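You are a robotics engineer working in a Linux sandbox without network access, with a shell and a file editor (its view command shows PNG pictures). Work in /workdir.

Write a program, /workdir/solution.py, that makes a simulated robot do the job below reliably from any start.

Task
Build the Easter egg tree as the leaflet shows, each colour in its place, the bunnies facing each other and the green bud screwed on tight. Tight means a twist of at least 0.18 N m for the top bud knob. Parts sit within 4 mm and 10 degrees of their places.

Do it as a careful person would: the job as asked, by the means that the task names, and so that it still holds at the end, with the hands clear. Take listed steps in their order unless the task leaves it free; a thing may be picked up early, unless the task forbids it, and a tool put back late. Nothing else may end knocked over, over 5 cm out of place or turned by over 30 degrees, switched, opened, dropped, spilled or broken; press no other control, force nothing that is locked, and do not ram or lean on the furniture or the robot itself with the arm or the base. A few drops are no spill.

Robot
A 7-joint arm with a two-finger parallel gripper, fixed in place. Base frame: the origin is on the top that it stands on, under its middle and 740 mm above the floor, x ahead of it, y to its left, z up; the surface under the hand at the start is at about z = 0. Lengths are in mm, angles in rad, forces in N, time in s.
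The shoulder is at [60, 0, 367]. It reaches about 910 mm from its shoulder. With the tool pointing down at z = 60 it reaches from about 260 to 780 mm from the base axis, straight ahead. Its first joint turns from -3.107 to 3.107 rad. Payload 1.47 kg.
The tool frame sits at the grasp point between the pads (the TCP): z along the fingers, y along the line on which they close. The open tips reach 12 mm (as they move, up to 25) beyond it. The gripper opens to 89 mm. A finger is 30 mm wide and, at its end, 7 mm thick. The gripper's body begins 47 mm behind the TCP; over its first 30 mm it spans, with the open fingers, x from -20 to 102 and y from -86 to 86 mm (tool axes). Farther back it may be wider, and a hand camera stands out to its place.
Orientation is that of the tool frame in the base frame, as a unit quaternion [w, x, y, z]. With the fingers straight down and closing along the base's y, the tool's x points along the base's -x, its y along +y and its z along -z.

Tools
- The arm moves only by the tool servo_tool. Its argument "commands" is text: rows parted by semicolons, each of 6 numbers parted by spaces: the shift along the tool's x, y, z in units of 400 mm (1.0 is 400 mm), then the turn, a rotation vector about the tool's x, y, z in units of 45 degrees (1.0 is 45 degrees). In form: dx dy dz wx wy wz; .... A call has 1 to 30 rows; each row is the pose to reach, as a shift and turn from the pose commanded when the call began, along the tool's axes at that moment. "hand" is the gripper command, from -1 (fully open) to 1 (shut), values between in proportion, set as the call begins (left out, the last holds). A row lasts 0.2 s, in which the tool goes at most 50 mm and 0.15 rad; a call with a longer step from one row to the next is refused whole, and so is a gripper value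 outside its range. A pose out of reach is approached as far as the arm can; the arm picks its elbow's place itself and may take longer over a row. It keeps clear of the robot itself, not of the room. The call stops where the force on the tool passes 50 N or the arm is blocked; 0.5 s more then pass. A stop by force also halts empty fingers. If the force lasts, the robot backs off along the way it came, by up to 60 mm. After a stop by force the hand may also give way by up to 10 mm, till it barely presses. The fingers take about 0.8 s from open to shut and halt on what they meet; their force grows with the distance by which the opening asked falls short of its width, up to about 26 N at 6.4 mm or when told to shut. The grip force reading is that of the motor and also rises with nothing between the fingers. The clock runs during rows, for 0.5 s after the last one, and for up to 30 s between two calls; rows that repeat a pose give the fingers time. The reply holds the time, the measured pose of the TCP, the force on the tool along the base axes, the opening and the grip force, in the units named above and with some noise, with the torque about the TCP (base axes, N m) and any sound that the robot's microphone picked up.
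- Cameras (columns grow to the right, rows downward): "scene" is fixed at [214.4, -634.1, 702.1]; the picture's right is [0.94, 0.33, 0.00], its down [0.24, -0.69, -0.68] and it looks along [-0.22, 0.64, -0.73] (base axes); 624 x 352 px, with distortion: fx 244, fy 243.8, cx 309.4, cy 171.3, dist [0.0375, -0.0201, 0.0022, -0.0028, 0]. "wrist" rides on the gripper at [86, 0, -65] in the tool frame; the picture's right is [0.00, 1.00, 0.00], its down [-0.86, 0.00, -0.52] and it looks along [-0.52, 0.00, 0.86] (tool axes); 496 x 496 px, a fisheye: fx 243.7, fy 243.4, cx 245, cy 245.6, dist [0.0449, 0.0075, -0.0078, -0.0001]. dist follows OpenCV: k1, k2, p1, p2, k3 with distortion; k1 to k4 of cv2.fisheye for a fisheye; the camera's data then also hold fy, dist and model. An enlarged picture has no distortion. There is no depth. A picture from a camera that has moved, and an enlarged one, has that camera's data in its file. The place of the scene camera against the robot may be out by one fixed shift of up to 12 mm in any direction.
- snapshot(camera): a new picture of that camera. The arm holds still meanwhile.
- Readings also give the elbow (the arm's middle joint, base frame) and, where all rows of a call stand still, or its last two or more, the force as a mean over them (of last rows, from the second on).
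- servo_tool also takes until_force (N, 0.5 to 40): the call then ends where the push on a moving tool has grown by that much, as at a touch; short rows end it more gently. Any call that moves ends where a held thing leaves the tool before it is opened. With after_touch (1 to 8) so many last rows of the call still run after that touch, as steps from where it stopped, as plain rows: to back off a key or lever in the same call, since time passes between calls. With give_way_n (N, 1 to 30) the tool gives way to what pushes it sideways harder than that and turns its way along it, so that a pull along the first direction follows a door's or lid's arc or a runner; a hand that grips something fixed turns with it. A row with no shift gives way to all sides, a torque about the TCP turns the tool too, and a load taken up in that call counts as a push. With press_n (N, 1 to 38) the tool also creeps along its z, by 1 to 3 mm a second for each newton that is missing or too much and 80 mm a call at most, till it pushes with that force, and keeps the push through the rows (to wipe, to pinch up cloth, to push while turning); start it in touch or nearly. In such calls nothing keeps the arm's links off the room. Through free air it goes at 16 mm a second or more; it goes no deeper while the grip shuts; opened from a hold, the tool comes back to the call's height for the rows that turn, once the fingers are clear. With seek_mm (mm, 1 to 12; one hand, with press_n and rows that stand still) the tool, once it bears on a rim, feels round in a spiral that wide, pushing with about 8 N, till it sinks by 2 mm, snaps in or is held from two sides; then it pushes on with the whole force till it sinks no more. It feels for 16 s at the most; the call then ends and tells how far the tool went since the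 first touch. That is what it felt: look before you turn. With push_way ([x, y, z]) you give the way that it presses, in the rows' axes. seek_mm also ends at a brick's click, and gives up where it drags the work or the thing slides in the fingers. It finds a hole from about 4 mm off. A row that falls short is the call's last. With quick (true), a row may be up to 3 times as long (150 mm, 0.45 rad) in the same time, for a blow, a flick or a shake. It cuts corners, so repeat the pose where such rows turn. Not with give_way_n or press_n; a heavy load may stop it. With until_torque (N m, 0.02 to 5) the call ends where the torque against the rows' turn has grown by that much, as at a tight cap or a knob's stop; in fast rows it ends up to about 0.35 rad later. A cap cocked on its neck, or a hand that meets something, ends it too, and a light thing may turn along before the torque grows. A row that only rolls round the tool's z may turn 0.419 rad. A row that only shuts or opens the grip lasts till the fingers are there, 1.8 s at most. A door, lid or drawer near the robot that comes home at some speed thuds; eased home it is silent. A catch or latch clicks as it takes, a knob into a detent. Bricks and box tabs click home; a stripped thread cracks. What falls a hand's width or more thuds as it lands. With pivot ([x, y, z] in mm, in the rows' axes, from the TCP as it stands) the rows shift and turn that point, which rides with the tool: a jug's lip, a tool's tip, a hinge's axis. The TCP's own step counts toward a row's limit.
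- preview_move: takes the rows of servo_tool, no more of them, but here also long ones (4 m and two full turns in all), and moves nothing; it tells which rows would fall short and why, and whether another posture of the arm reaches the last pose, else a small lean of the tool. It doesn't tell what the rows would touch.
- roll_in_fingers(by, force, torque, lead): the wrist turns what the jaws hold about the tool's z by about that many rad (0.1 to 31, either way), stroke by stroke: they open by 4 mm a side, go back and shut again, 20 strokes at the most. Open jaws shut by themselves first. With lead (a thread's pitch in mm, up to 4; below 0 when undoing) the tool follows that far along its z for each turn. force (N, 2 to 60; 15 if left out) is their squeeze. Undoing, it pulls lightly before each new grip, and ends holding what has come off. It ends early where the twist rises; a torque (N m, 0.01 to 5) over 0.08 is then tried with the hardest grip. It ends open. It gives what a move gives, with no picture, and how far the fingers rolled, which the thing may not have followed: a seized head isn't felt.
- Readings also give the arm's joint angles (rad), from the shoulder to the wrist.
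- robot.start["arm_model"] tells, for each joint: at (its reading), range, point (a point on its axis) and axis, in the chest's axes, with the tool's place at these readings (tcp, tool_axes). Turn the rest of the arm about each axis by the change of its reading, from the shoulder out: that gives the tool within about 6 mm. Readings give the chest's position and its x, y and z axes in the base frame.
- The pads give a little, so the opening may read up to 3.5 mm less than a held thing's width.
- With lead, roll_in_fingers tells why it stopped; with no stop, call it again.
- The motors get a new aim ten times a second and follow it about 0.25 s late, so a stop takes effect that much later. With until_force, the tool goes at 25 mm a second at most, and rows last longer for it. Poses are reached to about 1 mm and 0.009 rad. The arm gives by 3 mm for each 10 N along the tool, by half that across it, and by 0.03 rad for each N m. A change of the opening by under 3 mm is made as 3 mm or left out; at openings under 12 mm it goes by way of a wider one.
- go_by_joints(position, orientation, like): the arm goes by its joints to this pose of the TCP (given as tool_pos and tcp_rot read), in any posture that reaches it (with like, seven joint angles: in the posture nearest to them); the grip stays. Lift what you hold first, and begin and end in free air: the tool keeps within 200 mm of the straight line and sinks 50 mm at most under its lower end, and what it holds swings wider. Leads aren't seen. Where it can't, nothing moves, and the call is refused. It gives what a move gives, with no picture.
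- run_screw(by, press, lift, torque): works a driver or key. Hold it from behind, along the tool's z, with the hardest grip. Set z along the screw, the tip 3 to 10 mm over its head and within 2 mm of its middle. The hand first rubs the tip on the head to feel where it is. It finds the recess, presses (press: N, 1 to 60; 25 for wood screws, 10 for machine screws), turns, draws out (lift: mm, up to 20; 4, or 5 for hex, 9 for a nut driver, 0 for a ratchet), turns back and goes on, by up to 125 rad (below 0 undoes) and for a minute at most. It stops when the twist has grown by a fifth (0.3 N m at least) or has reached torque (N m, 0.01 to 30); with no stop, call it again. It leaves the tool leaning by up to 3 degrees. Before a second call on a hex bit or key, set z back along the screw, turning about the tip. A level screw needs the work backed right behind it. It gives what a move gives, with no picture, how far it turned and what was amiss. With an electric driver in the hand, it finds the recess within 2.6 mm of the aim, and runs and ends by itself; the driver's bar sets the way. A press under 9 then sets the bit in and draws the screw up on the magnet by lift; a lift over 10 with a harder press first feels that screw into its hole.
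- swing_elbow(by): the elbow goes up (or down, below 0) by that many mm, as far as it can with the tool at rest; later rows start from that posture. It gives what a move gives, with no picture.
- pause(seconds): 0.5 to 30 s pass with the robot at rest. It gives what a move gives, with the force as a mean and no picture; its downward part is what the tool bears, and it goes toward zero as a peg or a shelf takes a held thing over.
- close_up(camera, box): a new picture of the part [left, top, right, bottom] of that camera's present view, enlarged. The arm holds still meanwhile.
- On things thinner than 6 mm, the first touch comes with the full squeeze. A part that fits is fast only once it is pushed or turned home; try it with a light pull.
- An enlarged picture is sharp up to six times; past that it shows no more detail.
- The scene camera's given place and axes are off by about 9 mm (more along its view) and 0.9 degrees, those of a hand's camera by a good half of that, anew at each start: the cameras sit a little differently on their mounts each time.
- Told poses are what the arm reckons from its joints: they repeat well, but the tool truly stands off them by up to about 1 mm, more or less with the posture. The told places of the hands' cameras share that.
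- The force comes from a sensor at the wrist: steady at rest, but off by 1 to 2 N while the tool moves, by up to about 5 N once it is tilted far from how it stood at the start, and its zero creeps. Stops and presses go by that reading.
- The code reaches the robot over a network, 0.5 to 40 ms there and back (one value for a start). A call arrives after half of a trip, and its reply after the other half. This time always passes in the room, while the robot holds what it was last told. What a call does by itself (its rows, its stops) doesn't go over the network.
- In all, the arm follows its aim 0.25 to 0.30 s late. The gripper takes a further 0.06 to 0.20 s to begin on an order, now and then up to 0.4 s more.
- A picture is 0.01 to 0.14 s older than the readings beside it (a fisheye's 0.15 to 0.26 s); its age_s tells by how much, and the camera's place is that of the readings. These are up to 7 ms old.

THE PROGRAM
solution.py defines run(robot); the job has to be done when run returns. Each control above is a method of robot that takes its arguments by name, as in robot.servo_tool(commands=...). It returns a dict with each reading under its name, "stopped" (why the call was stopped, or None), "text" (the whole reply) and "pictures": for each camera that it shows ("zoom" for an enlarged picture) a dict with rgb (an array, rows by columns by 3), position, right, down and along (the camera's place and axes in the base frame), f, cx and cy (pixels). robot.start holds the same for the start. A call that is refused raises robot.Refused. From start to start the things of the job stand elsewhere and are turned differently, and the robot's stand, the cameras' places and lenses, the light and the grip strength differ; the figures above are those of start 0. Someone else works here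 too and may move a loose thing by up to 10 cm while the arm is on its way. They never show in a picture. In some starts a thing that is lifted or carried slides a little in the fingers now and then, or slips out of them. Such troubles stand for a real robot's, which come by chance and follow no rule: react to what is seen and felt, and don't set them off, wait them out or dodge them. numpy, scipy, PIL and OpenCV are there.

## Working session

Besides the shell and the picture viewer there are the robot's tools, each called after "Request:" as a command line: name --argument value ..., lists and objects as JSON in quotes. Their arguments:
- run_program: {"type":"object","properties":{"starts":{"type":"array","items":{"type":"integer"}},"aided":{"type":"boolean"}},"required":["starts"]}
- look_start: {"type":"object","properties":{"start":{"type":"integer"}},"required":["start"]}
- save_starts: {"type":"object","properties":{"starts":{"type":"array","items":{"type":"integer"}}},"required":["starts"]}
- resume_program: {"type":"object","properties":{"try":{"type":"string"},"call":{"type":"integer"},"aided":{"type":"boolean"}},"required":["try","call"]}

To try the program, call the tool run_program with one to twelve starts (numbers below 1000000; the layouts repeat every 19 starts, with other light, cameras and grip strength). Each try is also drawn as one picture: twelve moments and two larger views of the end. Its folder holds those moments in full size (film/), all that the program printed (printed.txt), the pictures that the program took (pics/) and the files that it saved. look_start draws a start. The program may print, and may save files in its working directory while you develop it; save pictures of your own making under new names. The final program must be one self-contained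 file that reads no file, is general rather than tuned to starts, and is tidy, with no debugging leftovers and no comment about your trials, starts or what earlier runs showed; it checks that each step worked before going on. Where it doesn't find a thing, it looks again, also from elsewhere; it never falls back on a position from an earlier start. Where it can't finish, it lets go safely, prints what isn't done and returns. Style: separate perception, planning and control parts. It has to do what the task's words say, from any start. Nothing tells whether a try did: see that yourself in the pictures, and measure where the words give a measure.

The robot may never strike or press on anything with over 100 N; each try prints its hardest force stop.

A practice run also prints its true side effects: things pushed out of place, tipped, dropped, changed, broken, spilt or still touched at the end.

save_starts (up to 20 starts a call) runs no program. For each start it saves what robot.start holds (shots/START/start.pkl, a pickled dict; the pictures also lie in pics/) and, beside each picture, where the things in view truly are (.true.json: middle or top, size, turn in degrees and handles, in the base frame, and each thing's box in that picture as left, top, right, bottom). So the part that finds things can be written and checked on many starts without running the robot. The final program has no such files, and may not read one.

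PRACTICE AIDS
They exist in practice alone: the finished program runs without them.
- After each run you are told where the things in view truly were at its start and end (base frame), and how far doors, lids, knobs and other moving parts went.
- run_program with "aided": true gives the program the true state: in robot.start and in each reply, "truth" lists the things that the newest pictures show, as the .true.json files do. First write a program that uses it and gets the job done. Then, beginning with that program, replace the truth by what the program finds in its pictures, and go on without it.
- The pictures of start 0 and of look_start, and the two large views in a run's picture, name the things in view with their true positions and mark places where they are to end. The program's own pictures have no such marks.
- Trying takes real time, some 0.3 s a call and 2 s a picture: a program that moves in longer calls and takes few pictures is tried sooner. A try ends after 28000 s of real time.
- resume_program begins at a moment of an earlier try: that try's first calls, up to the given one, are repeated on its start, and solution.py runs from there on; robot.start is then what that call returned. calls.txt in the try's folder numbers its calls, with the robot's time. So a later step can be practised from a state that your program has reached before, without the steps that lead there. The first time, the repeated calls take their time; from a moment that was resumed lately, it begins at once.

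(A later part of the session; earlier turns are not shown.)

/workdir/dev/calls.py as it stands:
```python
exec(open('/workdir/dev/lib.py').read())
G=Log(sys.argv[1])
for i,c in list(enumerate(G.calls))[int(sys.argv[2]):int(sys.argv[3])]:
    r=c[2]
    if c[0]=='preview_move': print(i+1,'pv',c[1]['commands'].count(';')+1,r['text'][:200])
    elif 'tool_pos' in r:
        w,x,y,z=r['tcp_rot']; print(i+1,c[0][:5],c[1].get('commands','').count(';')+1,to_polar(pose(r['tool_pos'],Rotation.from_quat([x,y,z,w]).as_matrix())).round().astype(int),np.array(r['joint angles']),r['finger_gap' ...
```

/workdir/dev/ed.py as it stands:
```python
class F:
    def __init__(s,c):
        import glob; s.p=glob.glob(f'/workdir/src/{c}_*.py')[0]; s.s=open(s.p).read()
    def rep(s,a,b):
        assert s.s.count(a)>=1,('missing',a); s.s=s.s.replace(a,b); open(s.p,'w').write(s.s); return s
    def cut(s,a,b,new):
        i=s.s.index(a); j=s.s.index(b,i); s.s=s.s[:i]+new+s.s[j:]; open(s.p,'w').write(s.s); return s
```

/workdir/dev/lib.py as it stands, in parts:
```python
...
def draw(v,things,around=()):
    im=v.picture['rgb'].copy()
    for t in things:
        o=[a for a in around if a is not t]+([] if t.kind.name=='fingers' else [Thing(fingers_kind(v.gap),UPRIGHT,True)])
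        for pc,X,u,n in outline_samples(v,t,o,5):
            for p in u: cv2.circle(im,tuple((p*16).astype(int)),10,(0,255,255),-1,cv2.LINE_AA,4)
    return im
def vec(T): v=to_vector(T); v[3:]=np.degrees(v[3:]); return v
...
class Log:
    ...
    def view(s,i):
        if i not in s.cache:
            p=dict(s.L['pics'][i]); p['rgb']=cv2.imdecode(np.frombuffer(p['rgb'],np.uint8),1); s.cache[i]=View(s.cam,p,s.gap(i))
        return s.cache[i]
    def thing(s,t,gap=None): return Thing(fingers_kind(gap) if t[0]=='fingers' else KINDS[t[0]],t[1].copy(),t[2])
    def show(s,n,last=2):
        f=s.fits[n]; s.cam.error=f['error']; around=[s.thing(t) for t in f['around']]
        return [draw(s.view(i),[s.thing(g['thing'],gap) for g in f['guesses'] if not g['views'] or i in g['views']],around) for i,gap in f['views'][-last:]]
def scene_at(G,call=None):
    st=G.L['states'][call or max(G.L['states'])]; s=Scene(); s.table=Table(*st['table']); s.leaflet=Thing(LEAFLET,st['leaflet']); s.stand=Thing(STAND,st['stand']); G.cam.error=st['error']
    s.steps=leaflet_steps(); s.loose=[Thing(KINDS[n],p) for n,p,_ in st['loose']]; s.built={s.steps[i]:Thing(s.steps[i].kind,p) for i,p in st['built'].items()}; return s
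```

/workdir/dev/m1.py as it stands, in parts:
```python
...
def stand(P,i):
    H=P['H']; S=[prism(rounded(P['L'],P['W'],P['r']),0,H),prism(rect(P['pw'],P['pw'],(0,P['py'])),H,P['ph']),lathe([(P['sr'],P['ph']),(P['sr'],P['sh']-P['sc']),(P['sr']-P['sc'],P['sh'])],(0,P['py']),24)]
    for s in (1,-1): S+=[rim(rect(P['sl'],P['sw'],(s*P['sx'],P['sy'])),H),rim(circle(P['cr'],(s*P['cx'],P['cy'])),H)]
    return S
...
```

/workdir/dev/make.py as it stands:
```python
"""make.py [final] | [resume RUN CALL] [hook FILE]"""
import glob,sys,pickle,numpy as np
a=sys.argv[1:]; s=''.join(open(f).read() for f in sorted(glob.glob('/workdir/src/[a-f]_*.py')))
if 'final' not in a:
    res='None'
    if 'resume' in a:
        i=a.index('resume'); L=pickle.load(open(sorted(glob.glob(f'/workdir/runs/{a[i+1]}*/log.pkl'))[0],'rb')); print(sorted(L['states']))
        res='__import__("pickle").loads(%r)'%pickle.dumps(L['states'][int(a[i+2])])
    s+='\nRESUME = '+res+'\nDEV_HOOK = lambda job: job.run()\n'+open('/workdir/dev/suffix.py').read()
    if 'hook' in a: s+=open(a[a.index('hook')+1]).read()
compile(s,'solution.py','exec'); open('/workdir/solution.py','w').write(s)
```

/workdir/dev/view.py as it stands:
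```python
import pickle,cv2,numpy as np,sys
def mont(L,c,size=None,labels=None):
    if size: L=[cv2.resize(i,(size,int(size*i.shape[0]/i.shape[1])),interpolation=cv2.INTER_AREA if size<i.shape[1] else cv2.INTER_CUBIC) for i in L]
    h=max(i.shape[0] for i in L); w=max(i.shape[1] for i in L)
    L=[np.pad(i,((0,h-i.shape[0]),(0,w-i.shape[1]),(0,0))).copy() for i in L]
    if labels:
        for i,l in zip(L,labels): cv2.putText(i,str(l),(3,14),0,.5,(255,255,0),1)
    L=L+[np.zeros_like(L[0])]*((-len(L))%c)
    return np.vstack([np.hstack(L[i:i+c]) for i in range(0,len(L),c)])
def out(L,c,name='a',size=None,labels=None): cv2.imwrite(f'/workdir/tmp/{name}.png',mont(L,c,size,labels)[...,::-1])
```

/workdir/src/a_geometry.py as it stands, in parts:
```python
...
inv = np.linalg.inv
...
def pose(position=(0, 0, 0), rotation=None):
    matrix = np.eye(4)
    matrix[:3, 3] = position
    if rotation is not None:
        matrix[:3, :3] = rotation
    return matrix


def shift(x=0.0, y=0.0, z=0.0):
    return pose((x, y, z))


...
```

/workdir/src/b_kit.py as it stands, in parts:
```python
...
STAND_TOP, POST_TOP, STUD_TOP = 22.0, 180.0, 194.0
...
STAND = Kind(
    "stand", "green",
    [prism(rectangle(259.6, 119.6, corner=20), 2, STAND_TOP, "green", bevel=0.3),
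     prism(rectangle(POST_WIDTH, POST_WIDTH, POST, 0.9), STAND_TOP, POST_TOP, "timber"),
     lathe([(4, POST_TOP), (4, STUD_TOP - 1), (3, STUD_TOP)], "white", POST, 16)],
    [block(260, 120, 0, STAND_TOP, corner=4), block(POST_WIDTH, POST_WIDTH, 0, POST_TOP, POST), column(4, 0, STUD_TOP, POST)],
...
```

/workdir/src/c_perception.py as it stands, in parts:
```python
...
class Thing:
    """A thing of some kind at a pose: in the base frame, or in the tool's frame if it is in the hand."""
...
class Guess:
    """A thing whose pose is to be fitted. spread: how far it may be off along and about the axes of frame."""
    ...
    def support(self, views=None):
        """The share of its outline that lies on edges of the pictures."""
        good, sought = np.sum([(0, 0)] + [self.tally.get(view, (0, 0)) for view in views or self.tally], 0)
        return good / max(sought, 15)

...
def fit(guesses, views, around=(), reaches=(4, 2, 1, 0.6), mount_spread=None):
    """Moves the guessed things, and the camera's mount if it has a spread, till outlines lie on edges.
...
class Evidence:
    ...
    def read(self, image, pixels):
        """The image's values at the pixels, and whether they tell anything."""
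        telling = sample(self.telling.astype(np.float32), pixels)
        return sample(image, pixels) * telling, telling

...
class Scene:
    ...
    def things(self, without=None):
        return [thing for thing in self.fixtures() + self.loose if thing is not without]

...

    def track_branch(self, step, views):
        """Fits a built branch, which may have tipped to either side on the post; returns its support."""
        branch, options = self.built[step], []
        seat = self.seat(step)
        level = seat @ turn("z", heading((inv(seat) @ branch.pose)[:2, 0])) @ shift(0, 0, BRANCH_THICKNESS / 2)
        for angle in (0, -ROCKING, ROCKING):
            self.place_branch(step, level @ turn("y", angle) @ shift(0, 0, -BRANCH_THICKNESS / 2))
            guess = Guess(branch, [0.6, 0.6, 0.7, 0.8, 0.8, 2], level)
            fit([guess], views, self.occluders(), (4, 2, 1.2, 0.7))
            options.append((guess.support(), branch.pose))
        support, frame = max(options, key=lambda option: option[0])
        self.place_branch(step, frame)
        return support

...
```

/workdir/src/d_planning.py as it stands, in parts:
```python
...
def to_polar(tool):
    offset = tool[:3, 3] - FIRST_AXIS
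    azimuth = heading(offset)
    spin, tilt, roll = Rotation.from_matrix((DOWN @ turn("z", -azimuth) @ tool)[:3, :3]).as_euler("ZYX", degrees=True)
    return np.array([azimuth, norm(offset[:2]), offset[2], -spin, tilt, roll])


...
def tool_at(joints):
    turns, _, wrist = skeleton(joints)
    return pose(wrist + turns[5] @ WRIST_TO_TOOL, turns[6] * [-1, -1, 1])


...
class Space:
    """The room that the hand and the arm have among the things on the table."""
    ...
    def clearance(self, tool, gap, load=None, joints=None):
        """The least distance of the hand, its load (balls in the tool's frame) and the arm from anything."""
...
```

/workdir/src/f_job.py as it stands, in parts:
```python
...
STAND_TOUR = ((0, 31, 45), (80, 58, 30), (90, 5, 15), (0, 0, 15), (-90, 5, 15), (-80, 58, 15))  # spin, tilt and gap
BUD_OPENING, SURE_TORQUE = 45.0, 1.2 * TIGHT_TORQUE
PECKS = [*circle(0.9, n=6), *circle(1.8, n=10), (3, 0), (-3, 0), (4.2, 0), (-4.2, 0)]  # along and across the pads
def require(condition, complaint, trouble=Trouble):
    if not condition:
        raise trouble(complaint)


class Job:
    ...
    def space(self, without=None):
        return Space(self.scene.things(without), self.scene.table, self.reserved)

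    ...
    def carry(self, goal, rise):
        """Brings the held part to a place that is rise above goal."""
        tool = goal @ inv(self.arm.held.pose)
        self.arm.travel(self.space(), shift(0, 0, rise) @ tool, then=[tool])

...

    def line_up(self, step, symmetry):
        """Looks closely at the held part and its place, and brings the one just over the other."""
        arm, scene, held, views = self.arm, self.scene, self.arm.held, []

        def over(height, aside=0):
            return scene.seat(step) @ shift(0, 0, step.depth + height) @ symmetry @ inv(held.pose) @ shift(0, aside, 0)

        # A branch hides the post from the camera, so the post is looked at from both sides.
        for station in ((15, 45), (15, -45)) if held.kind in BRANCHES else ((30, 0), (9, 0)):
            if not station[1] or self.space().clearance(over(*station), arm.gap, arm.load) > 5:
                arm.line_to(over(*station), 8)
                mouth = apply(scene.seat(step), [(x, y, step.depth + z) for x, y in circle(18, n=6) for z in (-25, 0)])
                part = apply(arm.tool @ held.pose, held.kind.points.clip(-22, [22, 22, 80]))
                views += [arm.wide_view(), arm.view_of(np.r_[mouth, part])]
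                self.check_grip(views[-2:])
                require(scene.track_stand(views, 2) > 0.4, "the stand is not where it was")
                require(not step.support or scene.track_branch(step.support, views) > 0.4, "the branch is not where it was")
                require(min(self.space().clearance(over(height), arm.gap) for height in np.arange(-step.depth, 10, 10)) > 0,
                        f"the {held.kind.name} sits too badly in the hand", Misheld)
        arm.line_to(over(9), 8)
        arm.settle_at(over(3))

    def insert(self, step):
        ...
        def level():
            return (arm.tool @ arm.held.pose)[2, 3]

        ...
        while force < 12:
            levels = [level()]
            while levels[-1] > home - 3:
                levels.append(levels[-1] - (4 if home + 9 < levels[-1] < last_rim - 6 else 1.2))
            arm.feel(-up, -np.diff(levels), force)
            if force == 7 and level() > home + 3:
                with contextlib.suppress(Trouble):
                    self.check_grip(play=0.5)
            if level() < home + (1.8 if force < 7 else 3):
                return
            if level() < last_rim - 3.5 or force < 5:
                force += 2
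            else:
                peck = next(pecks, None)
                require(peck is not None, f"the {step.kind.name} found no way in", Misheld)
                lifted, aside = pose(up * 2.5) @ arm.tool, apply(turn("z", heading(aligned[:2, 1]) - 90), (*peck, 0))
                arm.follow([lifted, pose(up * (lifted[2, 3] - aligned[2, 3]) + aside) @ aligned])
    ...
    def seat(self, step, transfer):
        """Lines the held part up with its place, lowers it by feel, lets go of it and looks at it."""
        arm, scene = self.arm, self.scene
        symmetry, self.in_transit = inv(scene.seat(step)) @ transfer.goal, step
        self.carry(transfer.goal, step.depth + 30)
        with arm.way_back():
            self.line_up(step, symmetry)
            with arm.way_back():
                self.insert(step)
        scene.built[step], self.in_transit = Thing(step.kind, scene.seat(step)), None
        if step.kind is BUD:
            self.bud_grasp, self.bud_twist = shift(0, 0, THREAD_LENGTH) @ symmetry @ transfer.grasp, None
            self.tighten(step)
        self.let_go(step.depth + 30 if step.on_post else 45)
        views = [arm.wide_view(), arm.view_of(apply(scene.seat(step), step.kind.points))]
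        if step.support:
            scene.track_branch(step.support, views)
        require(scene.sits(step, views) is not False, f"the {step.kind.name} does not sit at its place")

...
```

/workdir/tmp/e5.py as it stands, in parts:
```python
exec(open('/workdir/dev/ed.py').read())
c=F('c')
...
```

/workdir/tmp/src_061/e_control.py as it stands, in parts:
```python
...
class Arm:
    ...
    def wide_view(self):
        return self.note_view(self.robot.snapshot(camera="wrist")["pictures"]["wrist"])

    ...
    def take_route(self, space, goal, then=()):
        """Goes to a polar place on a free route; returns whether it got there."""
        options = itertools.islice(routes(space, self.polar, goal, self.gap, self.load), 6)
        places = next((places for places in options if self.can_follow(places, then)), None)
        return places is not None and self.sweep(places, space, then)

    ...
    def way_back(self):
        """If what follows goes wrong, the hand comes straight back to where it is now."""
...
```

```bash
cd /workdir; cat > tmp/t_moved.py <<'E'
exec(open('/workdir/dev/lib.py').read())
for r in sys.argv[1:]:
    G=Log(r); ks=sorted(G.L['states']); S=scene_at(G,ks[0]); S2=scene_at(G,ks[-1])
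    print(r,ks[:4],vec(S.stand.pose),vec(S2.stand.pose))
    for i,p in enumerate(G.L['pics']):
        if ks[0]-8<p['call']<ks[0]+50 and p.get('model')=='fisheye':
            v=G.view(i); 
            g=Guess(Thing(STAND,S.stand.pose.copy()),[2,2,.5,.08,.08,1]); fit([g],[v],[S.base,*S.things(S.stand)],(3,1.5,.7))
            print('  ',p['call'],to_polar(v.tool).round(),'%.2f'%g.support(),g.tally[v])
E
python3 tmp/t_moved.py 064_start133 063_start124 057_start112 049_start12 052_start6; dev/n 063_start124 | head -8; dev/n 057_start112 | head; dev/n 049_start12 | head -5; dev/n 052_start6 | head -5
```

```text
064_start133 [97, 176, 186, 223] [326.22 128.96  -0.67  -0.06   0.11 -94.3 ] [273.9  139.31  -0.6   -0.04   0.15 -98.26]
   90 [ 12. 305. 302. -77.   5.  -0.] 0.97 (np.int64(118), 122)
   95 [  53.  306.  263. -108.   58.   -0.] 0.88 (np.int64(99), 112)
   105 [-21. 388. 103.  -9. -12.   0.] 0.06 (np.int64(1), 17)
   123 [100. 350. 399.  90.  31.   0.] 0.00 (0, 0)
   128 [ 76. 350. 400.  90.  31.   0.] 0.19 (np.int64(3), 16)
   133 [ 52. 350. 400.  90.  31.  -0.] 0.08 (np.int64(3), 37)
   138 [ 28. 349. 399.  90.  31.   0.] 0.13 (np.int64(11), 82)
   143 [  4. 350. 400.  90.  31.   0.] 0.05 (np.int64(5), 97)
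063_start124 [100, 161, 179, 217] [ 241.51 -106.15   -0.44   -0.06    0.01  -89.27] [ 220.35 -123.01   -0.03   -0.18    0.2  -111.96]
   98 [  16.  259.  353. -127.   58.    0.] 0.95 (np.int64(81), 85)
   104 [-28. 227. 233. -62.   0.   0.] 0.01 (np.int64(2), 173)
   111 [-105.  350.  401.  -90.   31.   -0.] 0.14 (np.int64(3), 21)
   123 [-68. 350. 400.  90.  31.  -0.] 0.02 (np.int64(2), 100)
   128 [-44. 350. 400.  90.  31.   0.] 0.07 (np.int64(7), 98)
   133 [-20. 350. 400.  90.  31.  -0.] 0.01 (np.int64(1), 90)
   138 [  4. 349. 401.  90.  31.  -0.] 0.04 (np.int64(2), 49)
   143 [ 28. 350. 400.  90.  31.   0.] 0.04 (np.int64(1), 24)
   148 [ 52. 350. 401.  90.  31.  -0.] 0.00 (0, 4)
057_start112 [96, 123, 139, 203] [228.76 123.32  -0.44  -0.05  -0.01 -89.87] [329.56 228.17  -0.32  -0.03   0.02 -43.86]
   93 [ 18. 221. 301. -72.   5.   0.] 0.88 (np.int64(104), 118)
   104 [ -3. 299. 113. -62. -25.   0.] 0.87 (np.int64(71), 82)
   119 [-60. 289.  88.   1. -25.   1.] 0.94 (np.int64(17), 18)
   128 [ 33. 226. 232.  57.  -0.   0.] 0.97 (np.int64(170), 175)
   138 [ 29. 265. 233.  73.  -0.   0.] 0.03 (np.int64(6), 175)
049_start12 [98, 161, 195, 230] [249.34  40.92  -0.65   0.05   0.04  87.05] [207.44 -23.79  -0.9    0.05   0.03  87.41]
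   91 [ -7. 207. 301. -71.   5.  -0.] 1.00 (np.int64(113), 113)
   96 [  52.  221.  263. -120.   58.   -1.] 0.96 (np.int64(106), 110)
   102 [  14.  174.  233. -107.   -0.    0.] 0.06 (np.int64(11), 178)
   110 [100. 350. 400.  90.  31.  -0.] 0.00 (np.int64(0), 9)
   115 [ 76. 350. 399.  90.  31.  -0.] 0.11 (np.int64(4), 35)
   120 [ 52. 349. 400.  90.  31.   0.] 0.07 (np.int64(3), 44)
   126 [ 28. 350. 400.  90.  31.  -0.] 0.15 (np.int64(12), 80)
   131 [  4. 350. 400.  90.  31.  -0.] 0.10 (np.int64(10), 99)
   137 [-20. 349. 401.  90.  31.   0.] 0.10 (np.int64(10), 100)
   142 [-44. 350. 401.  90.  31.  -0.] 0.09 (np.int64(8), 94)
   147 [-68. 350. 399.  90.  31.   0.] 0.13 (np.int64(12), 90)
052_start6 [101, 132, 185, 212] [ 287.45   30.93   -0.62    0.03    0.07 -102.4 ] [ 290.73  -41.51    0.02   -0.17    0.3  -102.87]
   99 [  47.  259.  309. -120.   58.    0.] 0.98 (np.int64(100), 102)
   109 [ -9. 377. 105.  10. -12.   0.] 0.06 (np.int64(5), 78)
   121 [ 22. 221.  89.  40. -12.   0.] 0.11 (np.int64(24), 216)
   128 [-90. 403.  79.  -0. -12.   0.] 0.00 (0, 0)
   136 [-105.  350.  400.  -90.   31.   -0.] 0.11 (np.int64(2), 19)
   148 [-68. 349. 400.  90.  31.  -0.] 0.08 (np.int64(7), 91)
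== 063_start124
[71] CUT 12 of 14 [-1.3 -1.8  0.1  2.9  0.5  1.7 -0.6] !
[100] LOOKED mount [ 0.5  0.2 -9.6 -0.2 -0.1 -0.4] found 19 of 19 ['bud']
[100] MOVE STAND [0. 0.] -12.0 !
[105]  #74 track_stand stand [ 3.1 -3.6 -0.  -0.  -0.  -1. ] s0.06 !
[105] TROUBLE in place_stand the stand is not where it should be
[161]  #75 track_stand stand [-0.8  1.2 -0.3  0.  -0.  -0.9] s0.03 !
[161] LOOKED mount [ 0.5  0.2 -9.6 -0.2 -0.1 -0.4] found 18 of 19 ['bud']
== 057_start112
[96] LOOKED mount [ -4.5  -3.8 -10.3   0.4   0.4  -0.1] found 19 of 19 ['bud']
[96] MOVE STAND [44.  0.] 12.0 !
[123] PUT DOWN white bunny
[148] TROUBLE in take something new lies near the tulip
[203]  #89 track_stand stand [-0.1  0.8  0.  -0.   0.  -0.8] s0.04 !
[203] LOOKED mount [ -4.5  -3.8 -10.3   0.4   0.4  -0.1] found 19 of 19 ['bud']
[236] TROUBLE in build no tulip can be brought to its place
[299] LOOKED mount [ -4.5  -3.8 -10.3   0.4   0.4  -0.1] found 18 of 18 ['bud']
[299] TROUBLE in build no tulip can be brought to its place
== 049_start12
[98] LOOKED mount [ 3.5 -2.3 -5.1  0.1 -0.1 -0.1] found 19 of 19 ['bud']
[98] MOVE STAND [44.  0.] 0.0 !
[103]  #54 track_stand stand [-1.1  1.6 -0.  -0.   0.  -1.6] s0.06 !
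[103] TROUBLE in place_stand the stand is not where it should be
== 052_start6
[101] LOOKED mount [-2.7  2.1  3.2 -0.1 -0.  -0.2] found 19 of 19 ['bud']
[122]  #59 track_stand stand [ 0.9 -0.6 -0.3  0.  -0.   0.2] s0.09 !
[123] TROUBLE in build the stand is not where it was
[132] PUT DOWN tulip
```

```bash
cd /workdir; grep -n "" runs/064_start135/notes.txt | sed -n '1,200p' | cut -d: -f2- | grep -v "presence\|track_stand" | cut -c1-150 | awk '/white bunny|TROUBLE|feel|SLID|home|calibrate|find_fix/' | head -90
```

```text
[65]  #0 find_fixtures stand [-4.7 -4.7  0.1  0.  -0.  -0.6] s0.95 
[65]  #1 find_fixtures stand [-5.2 -3.4  0.1 -0.1 -0.  -0.3] s0.53 
[170]  #2 calibrate stand [-0.5  0.3  1.  -0.   0.   0. ] s0.80 
[170] TROUBLE in look_round the camera could not be calibrated
[233]  #3 find_fixtures stand [ 0.2 -1.8  0.  -0.   0.   0.3] s0.93 
[233]  #4 find_fixtures stand [ 0.8 -1.8  0.  -0.1  0.   0.2] s0.54 
[268]  #5 calibrate stand [-0.8  0.1  1.5 -0.1 -0.  -0. ] s0.96 
[268]  #32 confirm white bunny [-0.2 -1.4  3.   0.8  1.   0.6] s0.46 !
[268]  #34 confirm white bunny [-0.2 -1.2  2.  -1.1  0.2  1.8] s0.44 !
[299] feel 3 True [321.5  26.2  53.7] [-0.9, 0.7, 0.8] 
[299] home [ 0.1 -0.5  1.1] 
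[334] feel 3 True [405.2  21.6  53.1] [-0.7, 0.2, 0.4] 
[334] home [-0.5  0.3  0.5] 
[342] plan white bunny  c8.6 hold (3, 0, 36) [-28 308  49  87  12] [ 10 220  63 163  12] 
[347]  #105 locate white bunny [ 0.1  0.   0.1  0.  -0.   0.5] s0.88 
[350]  #106 locate white bunny [ 0.2  0.2  0.1  0.   0.  -0.1] s0.91 
[353]  #107 attempt white bunny [-0.  -0.   0.1 -0.1 -0.4  0.1] s0.93 
[353]  #108 attempt white bunny [ 0.4 -0.2  0.3 -0.  -1.6 -0.2] s0.93 
[359]  #109 attempt white bunny [-0. -0. -0. -0. -0.  0.] s0.89 
[359]  #110 attempt white bunny [-1.1 -0.1  1.3 -0.  -2.1  0. ] s0.95 
[359] SLID white bunny 1.7 mm 2.1 deg s0.91
[362]  #112 attempt white bunny [-0.  0.  0.  0. -0. -0.] s0.97 
[362]  #113 attempt white bunny [-0.2  0.   0.3 -0.1 -0.5 -0. ] s0.97 
[368] feel 3 True [280.   37.   64.1] [-0.3, 0.4, 1.3] 
[369] feel 5 True [280.   37.   64.1] [-0.5, 0.0, 1.4] 
[370] feel 7 True [280.   37.1  64.1] [-0.8, -0.1, 1.7] !
[371]  #115 attempt white bunny [-0.1 -0.1  0.3  0.2 -0.5 -0.5] s0.99 
[371]  #116 attempt white bunny [-0.3 -0.1  0.8  0.3 -1.1 -0.4] s0.99 
[372] feel 9 True [280.2  37.   64.3] [-0.8, -0.3, 1.3] !
[373] feel 11 True [280.2  37.1  64.2] [-0.8, -0.2, 1.4] !
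[373] TROUBLE in insert the white bunny is stuck on its way home
[380]  #117 attempt white bunny [-0. -0. -0.  0. -0. -0.] s0.94 
[380]  #118 attempt white bunny [ 0.1 -0.   0.5  0.3 -1.2 -0.1] s0.95 
[383] feel 2.5 True [ 317.7 -381.5   49.1] [-0.4, 0.2, 0.4] 
[385] PUT DOWN white bunny
[454] SITS white bunny False !
[454]  #151 confirm white bunny [-2.4  0.6  4.8 -2.7 -1.9  1.4] s0.44 !
[454]  #153 confirm white bunny [-0.2  0.4  2.7 -1.7  2.8  0.3] s0.44 !
```

```bash
cd /workdir; python3 dev/calls.py 064_start135 354 376; python3 - <<'E'
exec(open('/workdir/dev/lib.py').read())
G=Log('064_start135')
ims=G.show(108,1)+G.show(109,1)+G.show(110,1)+G.show(113,1)+G.show(115,1)+G.show(116,1)
out(ims,3,'a',520)
print([(G.fits[2]['views'])])
E
sed -n '/^\[5[0-9][0-9]\]/p;/^\[6[0-9][0-9]\]/p' runs/064_start135/notes.txt | grep -v "presence\|confirm" | cut -c1-140 | head -60
```

```text
355 servo 22 [  7 244 171 159  12   0] [ 0.8  -0.44 -0.79  2.84 -0.32  0.85 -2.57] 14.4 [-0.4, -0.2, -0.1] 
356 servo 10 [ 10 221 101 163  12   0] [ 1.   -0.15 -0.94  2.94 -0.15  0.51 -2.79] 14.4 [-0.5, 0.3, 0.1] 
357 servo 3 [ 10 221 101 163  12   0] [ 0.99 -0.14 -0.94  2.94 -0.15  0.51 -2.8 ] 14.4 [-0.4, 0.1, 0.3] 
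360 servo 5 [ 10 223  78 163  14   0] [ 1.73 -0.4  -1.85  2.86 -0.75  0.57 -2.4 ] 14.4 [-0.4, -0.2, 0.3] 
363 servo 3 [ 10 223  78 163  14   0] [ 1.73 -0.4  -1.85  2.86 -0.74  0.57 -2.4 ] 14.4 [-0.2, 0.1, 0.0] 
364 servo 3 [  9 222  72 163  14   0] [ 1.79 -0.41 -1.92  2.85 -0.78  0.55 -2.38] 14.4 [-0.4, 0.1, 0.2] 
365 servo 4 [  9 222  72 163  15   0] [ 1.81 -0.41 -1.93  2.85 -0.76  0.55 -2.38] 14.4 [-0.4, -0.1, 0.0] 
366 servo 4 [ 10 222  72 163  14   0] [ 1.8  -0.4  -1.92  2.85 -0.76  0.54 -2.38] 14.4 [-0.5, 0.0, 0.2] 
367 servo 4 [  9 223  72 163  14   0] [ 1.81 -0.4  -1.93  2.85 -0.77  0.54 -2.38] 14.4 [-0.3, -0.1, 0.2] 
368 servo 12 [ 10 223  64 163  14   0] [ 1.89 -0.42 -2.02  2.84 -0.82  0.52 -2.35] 14.4 [-0.3, 0.4, 1.3] stopped in row 8: the force on the tool changed by as much as was asked; the commanded pose now lies on the row's line, as far along as the tool got
369 servo 6 [ 10 223  64 163  14   0] [ 1.89 -0.42 -2.02  2.84 -0.82  0.52 -2.35] 14.4 [-0.5, 0.0, 1.4] stopped in row 2: the force on the tool changed by as much as was asked; the commanded pose now lies on the row's line, as far along as the tool got
370 servo 6 [ 10 223  64 163  14   0] [ 1.89 -0.42 -2.02  2.84 -0.82  0.53 -2.35] 14.4 [-0.8, -0.1, 1.7] stopped in row 3: the force on the tool changed by as much as was asked; the commanded pose now lies on the row's line, as far along as the tool got
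372 servo 6 [ 10 224  64 163  14   0] [ 1.89 -0.42 -2.02  2.84 -0.82  0.53 -2.35] 14.4 [-0.8, -0.3, 1.3] stopped in row 3: the force on the tool changed by as much as was asked; the commanded pose now lies on the row's line, as far along as the tool got
373 servo 6 [ 10 224  64 163  14   0] [ 1.89 -0.42 -2.02  2.84 -0.82  0.53 -2.34] 14.4 [-0.8, -0.2, 1.4] stopped in row 4: the force on the tool changed by as much as was asked; the commanded pose now lies on the row's line, as far along as the tool got
374 servo 4 [  9 222  71 164  14   0] [ 1.8  -0.41 -1.94  2.85 -0.78  0.54 -2.38] 14.4 [0.1, 0.6, -0.2] 
375 servo 8 [ 10 221 100 162  13   0] [ 1.42 -0.42 -1.51  2.9  -0.71  0.64 -2.4 ] 14.4 [-0.3, 0.1, 0.0] 
376 pv 8 every row is in reach
[[(34, 45.2), (35, 45.2), (37, 30.0), (38, 30.0), (40, 15.2), (41, 15.2), (42, 15.2), (43, 15.2), (44, 15.2), (45, 15.2), (46, 15.2), (47, 15.2), (36, 45.2), (39, 30.0), (48, 15.2)]]
[501] feel 2.5 True [ 316.5 -380.7   50.4] [-0.6, 0.2, 0.2] 
[503] PUT DOWN white bunny
[556] swing_elbow None [144.8 339.4 401. ]  
[609] swing_elbow None [   0.1 -345.7  380.1]  
[611] swing_elbow None [ -29.8 -338.   380.5]  
[614]  #214 track_stand stand [ 0.2  0.  -0.4 -0.   0.   0. ] s0.92 
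[614]  #215 sits tulip [-0.1  0.1  1.2 -0.   0.1  0. ] s0.89 
[614]  #216 sits tulip [-0.2  0.   1.9 -0.1  0.2 -0. ] s0.90 
[614]  #217 sits tulip [-0.2  0.2  0.9 -0.1 -0.1  0. ] s0.89 
[614]  #218 sits tulip [-0.4  0.3  1.5 -0.1 -0.3 -0. ] s0.89 
[614] SITS white bunny False !
[614] LOOKED mount [-3.4  0.1  3.3 -0.6 -0.4  0.1] found 17 of 17 ['bud']
[620] plan white bunny  c7.1 hold (3, 0, 36) [-56 460  48 -94 -12] [ 10 221  62 -17 -12] 
[625]  #289 locate white bunny [ 0.4 -0.1  0.2  0.4  0.1 -0.3] s0.91 
[631]  #290 locate white bunny [-0.1  0.1  0.1  0.1  0.  -0.1] s0.90 
[634]  #291 attempt white bunny [ 0.1  0.   0.4 -0.   0.1 -0. ] s0.88 
[634]  #292 attempt white bunny [-0.3 -0.   0.7 -0.  -0.4 -0. ] s0.91 
[634] taken gap 14.4 
[640]  #293 attempt white bunny [-0. -0. -0. -0.  0.  0.] s0.93 
[640]  #294 attempt white bunny [-1.4 -0.1  0.9 -0.4 -0.7  0.1] s0.96 
[640]  #295 track_stand stand [-0.2  0.3  0.8 -0.  -0.   0.1] s1.00 
[643]  #296 attempt white bunny [-0. -0.  0.  0.  0.  0.] s0.84 
[643]  #297 attempt white bunny [-1.  -0.1  0.  -0.3  1.  -0.1] s0.81 
[643]  #298 track_stand stand [-0.2  0.2  0.1 -0.  -0.  -0. ] s1.00 
[648] feel 3 True [277.8  37.4  63.2] [-1.1, 0.0, 1.6] 
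[648] home [-0.2 -0.1  0.6] 
[652]  #299 sits white bunny [-0.2 -0.4  0.4 -0.1  0.  -0.4] s0.94 
[652]  #300 sits white bunny [-0.6 -0.5  0.3 -0.4  0.3 -0.2] s0.93 
[652] BUILT white bunny 
[655] go_by_joints None [394.5  64.2 305.8]  
[656] go_by_joints None [392.1  54.4 278.5]  
[657] go_by_joints None [401.4  46.5 307.6]  
[658] go_by_joints None [408.5  50.8 376.3]  
[659] go_by_joints None [400.1  56.2 450.2]  
[661] plan brown bunny  c3.7 hold (3, 0, 36) [-57 295  50 119   0] [  2 388  63  -9   0] 
[666]  #301 locate brown bunny [-0.2  0.6  0.1  0.1  0.1 -0.2] s0.91 
[672]  #302 locate brown bunny [-0.1  0.  -0.1 -0.   0.  -0. ] s0.92 
[675]  #303 attempt brown bunny [-0.1 -0.1 -0.   0.5 -0.3 -0. ] s0.96 
[675]  #304 attempt brown bunny [-0.4 -0.1  0.3  0.5 -1.  -0. ] s0.97 
[675] taken gap 14.4 
[678] DROPPED brown bunny [ 91. -56.  96.]
[681] TROUBLE in build the brown bunny has slipped out of the hand
[684] swing_elbow None [446.2  16.  295.5]  
[693] go_by_joints None [429.6   6.3 290.2]  
[694] go_by_joints None [408.8  16.7 248.5]  
[695] go_by_joints None [403.1  31.  262.8]  
[696] go_by_joints None [408.   29.9 317.7]  
[697] go_by_joints None [404.2  14.9 380.2]  
```

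View /workdir/tmp/a.png

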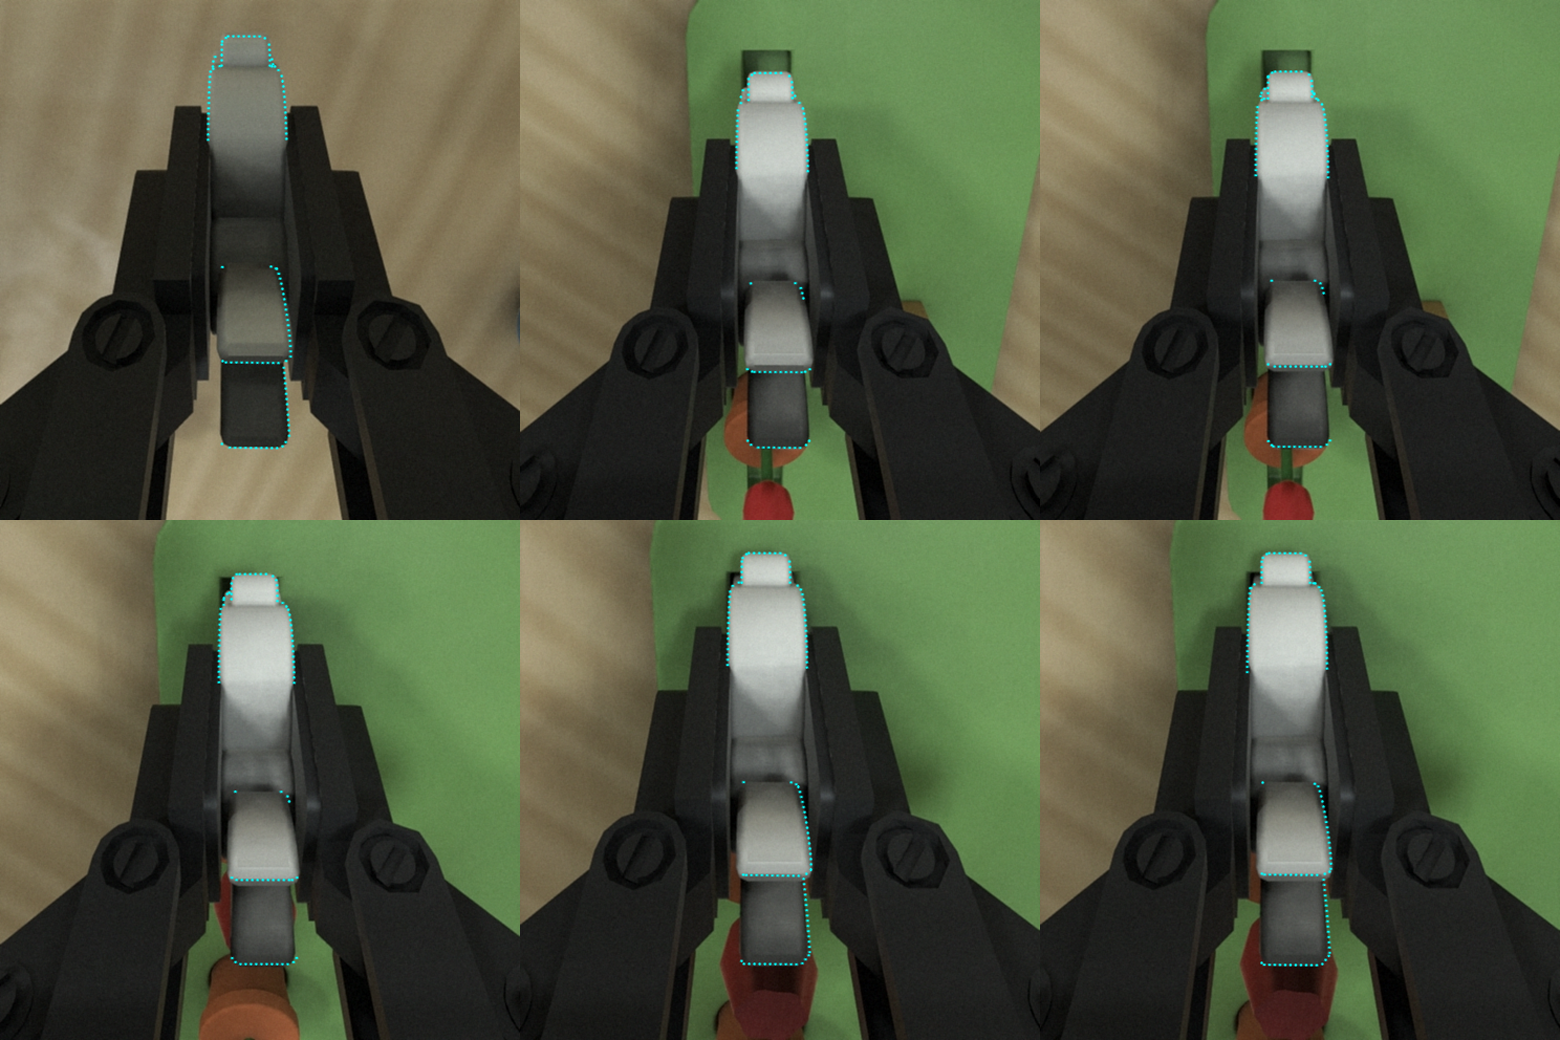

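```bash
cd /workdir; python3 - <<'E'
exec(open('/workdir/dev/lib.py').read())
G=Log('064_start135')
f=G.fits[2]; G.cam.error=f['error']; print(vec(f['error']),vec(G.fits[5]['error']),vec(f['e0']))
g=f['guesses'][-1]; ims=[]
for i in g['views']:
    v=G.view(i); gg=Guess(G.thing(g['thing']),[.01,.01,.01,.001,.001,.001]); fit([gg],[v],[G.thing(t) for t in f['around'] if t[0]!='stand'],(0.6,))
    print(i,G.L['pics'][i]['call'],to_polar(v.tool).round(),gg.tally[v]); ims.append(draw(v,[gg.thing]))
out(ims,4,'a',390)
E
python3 dev/calls.py 064_start135 64 172 | grep -v " pv " | cut -c1-150 | awk 'NR%2==0' | head -50
```

```text
[-3.38  0.1   3.29 -0.6  -0.45  0.04] [-3.4   0.09  3.35 -0.65 -0.44  0.05] [-2.99  0.65  4.34 -0.59 -0.39  0.02]
34 70 [ 20. 211. 408.  -0.  31.   0.] (np.int64(85), 92)
35 71 [ 20. 211. 408.  -0.  31.   0.] (np.int64(302), 320)
37 77 [-13. 267. 264. 112.  58.  -0.] (np.int64(114), 118)
38 78 [-13. 267. 264. 112.  58.  -0.] (np.int64(280), 313)
40 84 [ 35. 259. 302.  75.   5.  -0.] (np.int64(125), 131)
41 85 [ 35. 259. 302.  75.   5.  -0.] (np.int64(246), 339)
42 90 [ 20. 340. 293.   0.  -0.   0.] (np.int64(120), 126)
43 91 [ 20. 340. 293.   0.  -0.   0.] (np.int64(272), 319)
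44 96 [  4. 260. 302. -74.   5.   0.] (np.int64(120), 129)
45 97 [  4. 260. 302. -74.   5.   0.] (np.int64(340), 347)
46 168 [  52.  266.  265. -113.   58.    1.] (np.int64(7), 119)
47 169 [  52.  266.  265. -113.   58.    1.] (np.int64(6), 321)
68 servo 8 [ 20 211 408   0  31   0] [-0.27 -1.63  0.21  2.85  0.5   1.44 -0.52] 88.8 [-0.1, 0.5, -0.3] 
74 servo 16 [-13 267 264 112  58   0] [ 0.91 -0.51 -1.6   2.42  0.23  1.43 -2.35] 45.2 [-0.4, 0.7, 0.7] 
76 servo 3 [-13 267 264 112  58   0] [ 1.09 -0.14 -1.81  2.39  0.48  1.55 -2.63] 30.0 [-0.1, 0.4, 0.4] 
82 swing 1 [ 35 259 302  75   5   0] [ 2.15  1.68 -2.29  2.62  1.03  2.07 -2.45] 30.0 [-0.1, 0.1, -0.1] 
87 servo 16 [ 20 340 294   0   0   0] [ 1.72  1.72 -2.16  2.39  1.22  2.08 -1.06] 15.2 [-0.4, 0.0, 0.2] 
89 servo 3 [ 20 340 294   0   0   0] [ 2.    1.25 -2.05  2.43  0.99  1.62 -0.87] 15.2 [-0.1, 0.0, 0.1] 
94 swing 1 [  4 260 302 -74   5   0] [ 2.02  1.41 -2.25  2.67  0.85  1.64  0.46] 15.2 [-0.3, 0.1, 0.0] 
102 servo 10 [ 25 330 284 -91  29   0] [ 2.26  1.68 -1.94  2.46  0.95  1.57  0.88] 15.2 [0.2, -0.2, -0.1] 
104 servo 5 [  41  329  274 -104   46    0] [ 2.51  1.82 -1.82  2.31  0.82  1.64  1.16] 15.2 [0.5, -0.4, -0.1] 
106 servo 3 [  47  329  269 -108   52    0] [ 2.59  1.75 -1.74  2.25  0.71  1.62  1.29] 15.2 [0.2, -0.2, -0.1] 
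157 servo 12 [  5 329 381 -54  26   0] [ 2.04  1.47 -2.25  2.52  0.83  1.42  0.25] 15.2 [-0.3, -0.1, -0.2] 
159 go_by 1 [-10 296 234 -53   3 -25] [ 1.62  1.07 -1.78  2.44  0.66  1.42  0.39] 15.2 [-0.2, -0.3, 0.1] 
161 go_by 1 [  7 273 184 -71 -33 -31] [ 0.74  0.3  -0.79  2.28  0.35  1.45  0.65] 15.2 [-0.4, 0.1, 0.2] 
163 go_by 1 [  5 345 450 -54   0   0] [-0.06 -0.45  0.1   2.12  0.04  1.47  0.9 ] 15.2 [-0.3, 0.0, 0.1] 
166 swing 1 [  52  266  265 -112   58    0] [-0.31 -0.17  1.71  2.4  -0.46  1.54  2.6 ] 15.2 [-0.1, -0.3, -0.2] 
172 servo 22 [ 78 312 340   0  43   1] [ 1.61 -1.27 -0.41  3.12 -0.69  0.57  0.42] 15.2 [-0.1, 0.5, 0.5] 
```

View /workdir/tmp/a.png

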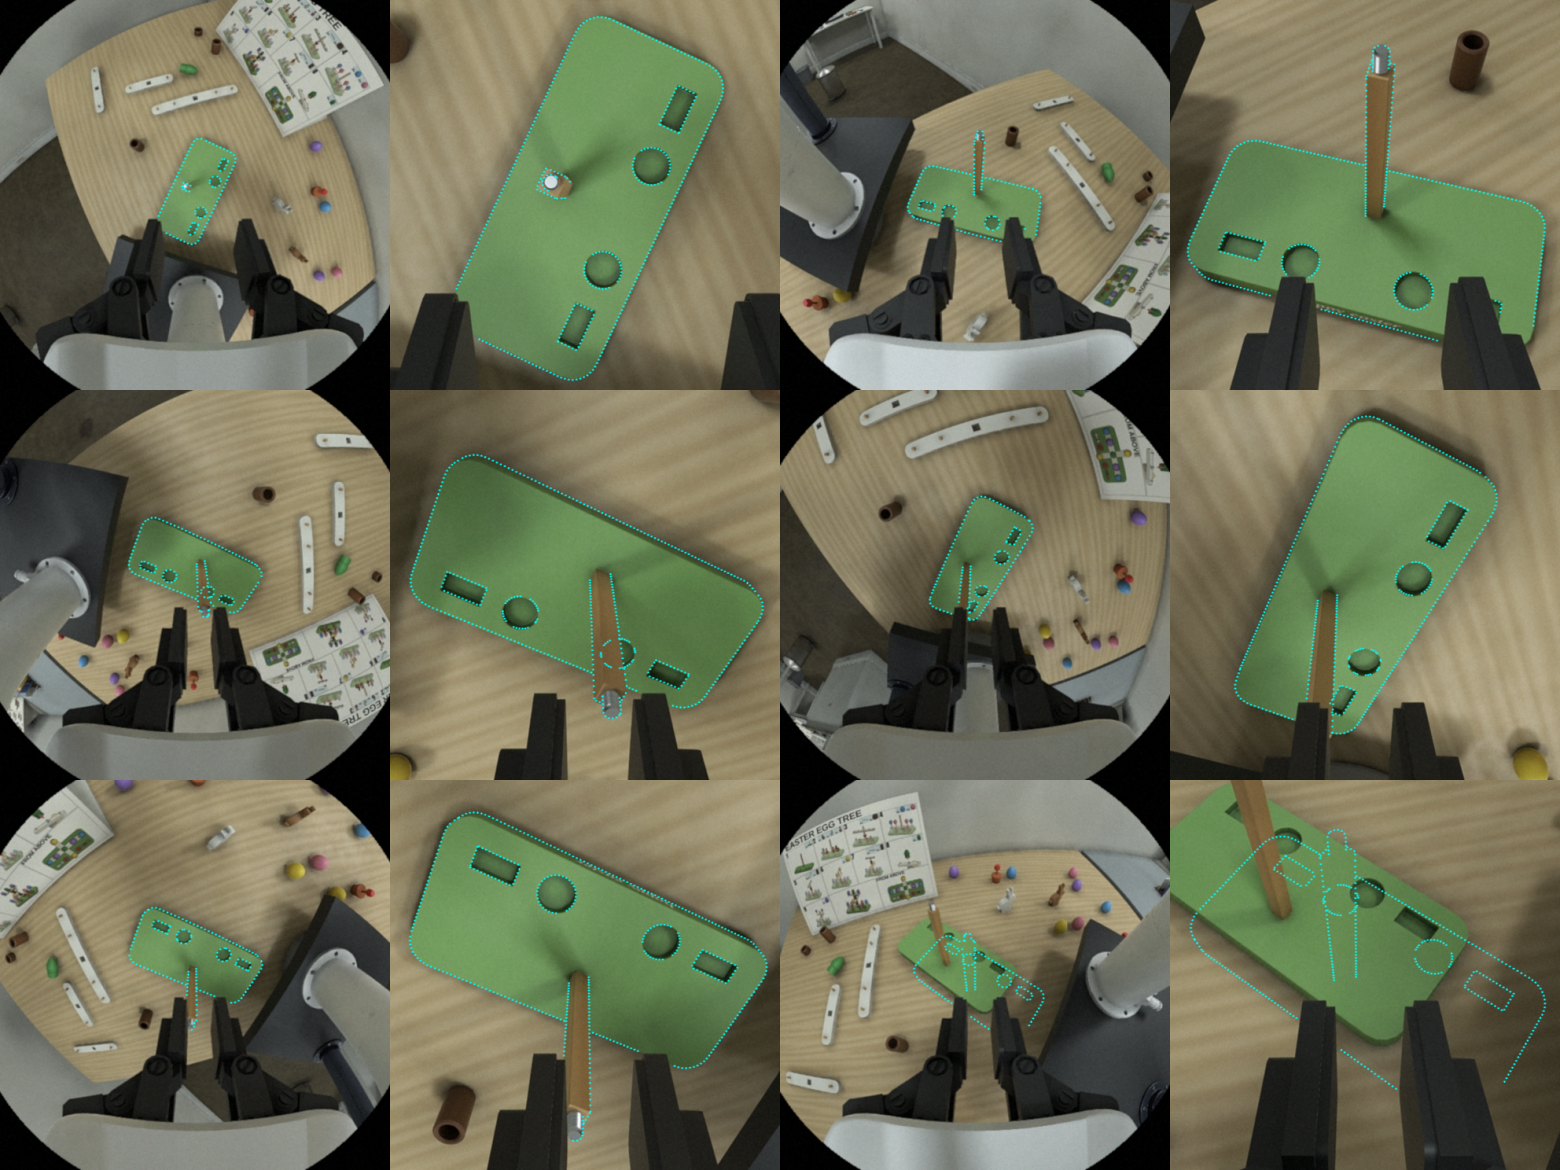

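```bash
cd /workdir; python3 - <<'E'
exec(open('/workdir/dev/lib.py').read())
G=Log('064_start135')
st=G.thing(G.fits[2]['guesses'][-1]['thing']); st2=G.thing(G.fits[5]['guesses'][-1]['thing']); print(vec(st.pose),vec(st2.pose))
sp=Space([st],None)
last=None
for i,c in list(enumerate(G.calls))[96:168]:
    r=c[2]
    if 'joint angles' in r and c[0] not in('snapshot','close_up'):
        j=np.array(r['joint angles'])
        if last is not None:
            print(i+1,c[0],j,min(round(sp.clearance(tool_at(q),15,None,q)) for q in np.linspace(last,j,12)),r['clock'],r['stopped'])
        last=j
print(sum(1 for c in G.calls[106:157] if c[0]=='preview_move'), G.calls[110][2]['text'][:300])
E
```

```text
[295.04  84.52  -0.89  -0.01   0.04  -5.57] [365.42  60.25  -0.46  -0.07  -0.    -7.17]
103 swing_elbow [ 2.26  1.68 -1.94  2.46  0.95  1.57  0.88] 55 86.9 None
104 servo_tool [ 2.51  1.82 -1.82  2.31  0.82  1.64  1.16] 55 88.5 None
105 swing_elbow [ 2.54  1.7  -1.78  2.32  0.75  1.56  1.22] 55 89.5 None
106 servo_tool [ 2.59  1.75 -1.74  2.25  0.71  1.62  1.29] 55 90.7 None
107 swing_elbow [ 2.61  1.64 -1.71  2.26  0.64  1.55  1.36] 55 91.7 None
157 servo_tool [ 2.04  1.47 -2.25  2.52  0.83  1.42  0.25] 55 96.2 None
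158 swing_elbow [ 2.04  1.47 -2.25  2.52  0.83  1.42  0.25] 55 97.1 None
159 go_by_joints [ 1.62  1.07 -1.78  2.44  0.66  1.42  0.39] 55 99.0 None
160 go_by_joints [ 1.2   0.67 -1.29  2.36  0.49  1.42  0.54] 55 100.3 None
161 go_by_joints [ 0.74  0.3  -0.79  2.28  0.35  1.45  0.65] 42 101.8 None
162 go_by_joints [ 0.5  -0.07 -0.5   2.2   0.19  1.46  0.78] 41 103.1 None
163 go_by_joints [-0.06 -0.45  0.1   2.12  0.04  1.47  0.9 ] 55 104.5 None
165 servo_tool [-0.23 -0.41  1.6   2.41 -0.3   1.46  2.43] 55 108.0 None
166 swing_elbow [-0.31 -0.17  1.71  2.4  -0.46  1.54  2.6 ] 55 109.0 None
167 servo_tool [-0.31 -0.17  1.71  2.4  -0.46  1.54  2.6 ] 55 110.2 None
49 would fall short: row 2 (row 2: the arm would meet the robot's body; short by 56.0 mm and 0.175 rad; another posture of the arm reaches the last pose)
```

```bash
cd /workdir; python3 - <<'E'
exec(open('/workdir/dev/ed.py').read())
F('f').rep("if level() < home + (1.8 if force < 7 else 3):","if level() < home + max(1.8, force / 2.4):"
).rep('''    def line_up(self, step, symmetry):
''','''    def look_ahead(self, goal):
        """Before the held part goes down beside the post, makes sure from above it that the stand is still there."""
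        arm, tool = self.arm, goal @ inv(self.arm.held.pose)
        if arm.take_route(self.space(), to_polar(shift(0, 0, LOOKOUT - tool[2, 3]) @ tool), then=[tool]):
            require(not self.scene.stand_is_gone(arm.wide_view()), "the stand has been moved")

    def line_up(self, step, symmetry):
''').rep('''        self.carry(transfer.goal, step.depth + 30)
        with arm.way_back():
            self.line_up''','''        if not step.on_post:
            self.look_ahead(transfer.goal)
        self.carry(transfer.goal, step.depth + 30)
        with arm.way_back():
            self.line_up''').rep('''BUD_OPENING, SURE_TORQUE =''','''LOOKOUT = STUD_TOP + 75
BUD_OPENING, SURE_TORQUE =''')
F('c').rep('''    def track_branch(self, step, views):''','''    def stand_is_gone(self, view):
        """Whether the view takes in enough of the stand's place and does not show it there."""
        guess = Guess(Thing(STAND, self.stand.pose), [2, 2, 0.5, 0.08, 0.08, 1])
        fit([guess], [view], [self.base, *self.things(self.stand)], (3, 1.5, 0.7))
        return guess.tally[view][1] > 25 and guess.support() < 0.3

    def track_branch(self, step, views):''')
E
python3 dev/make.py
```

```text
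(no output)
```

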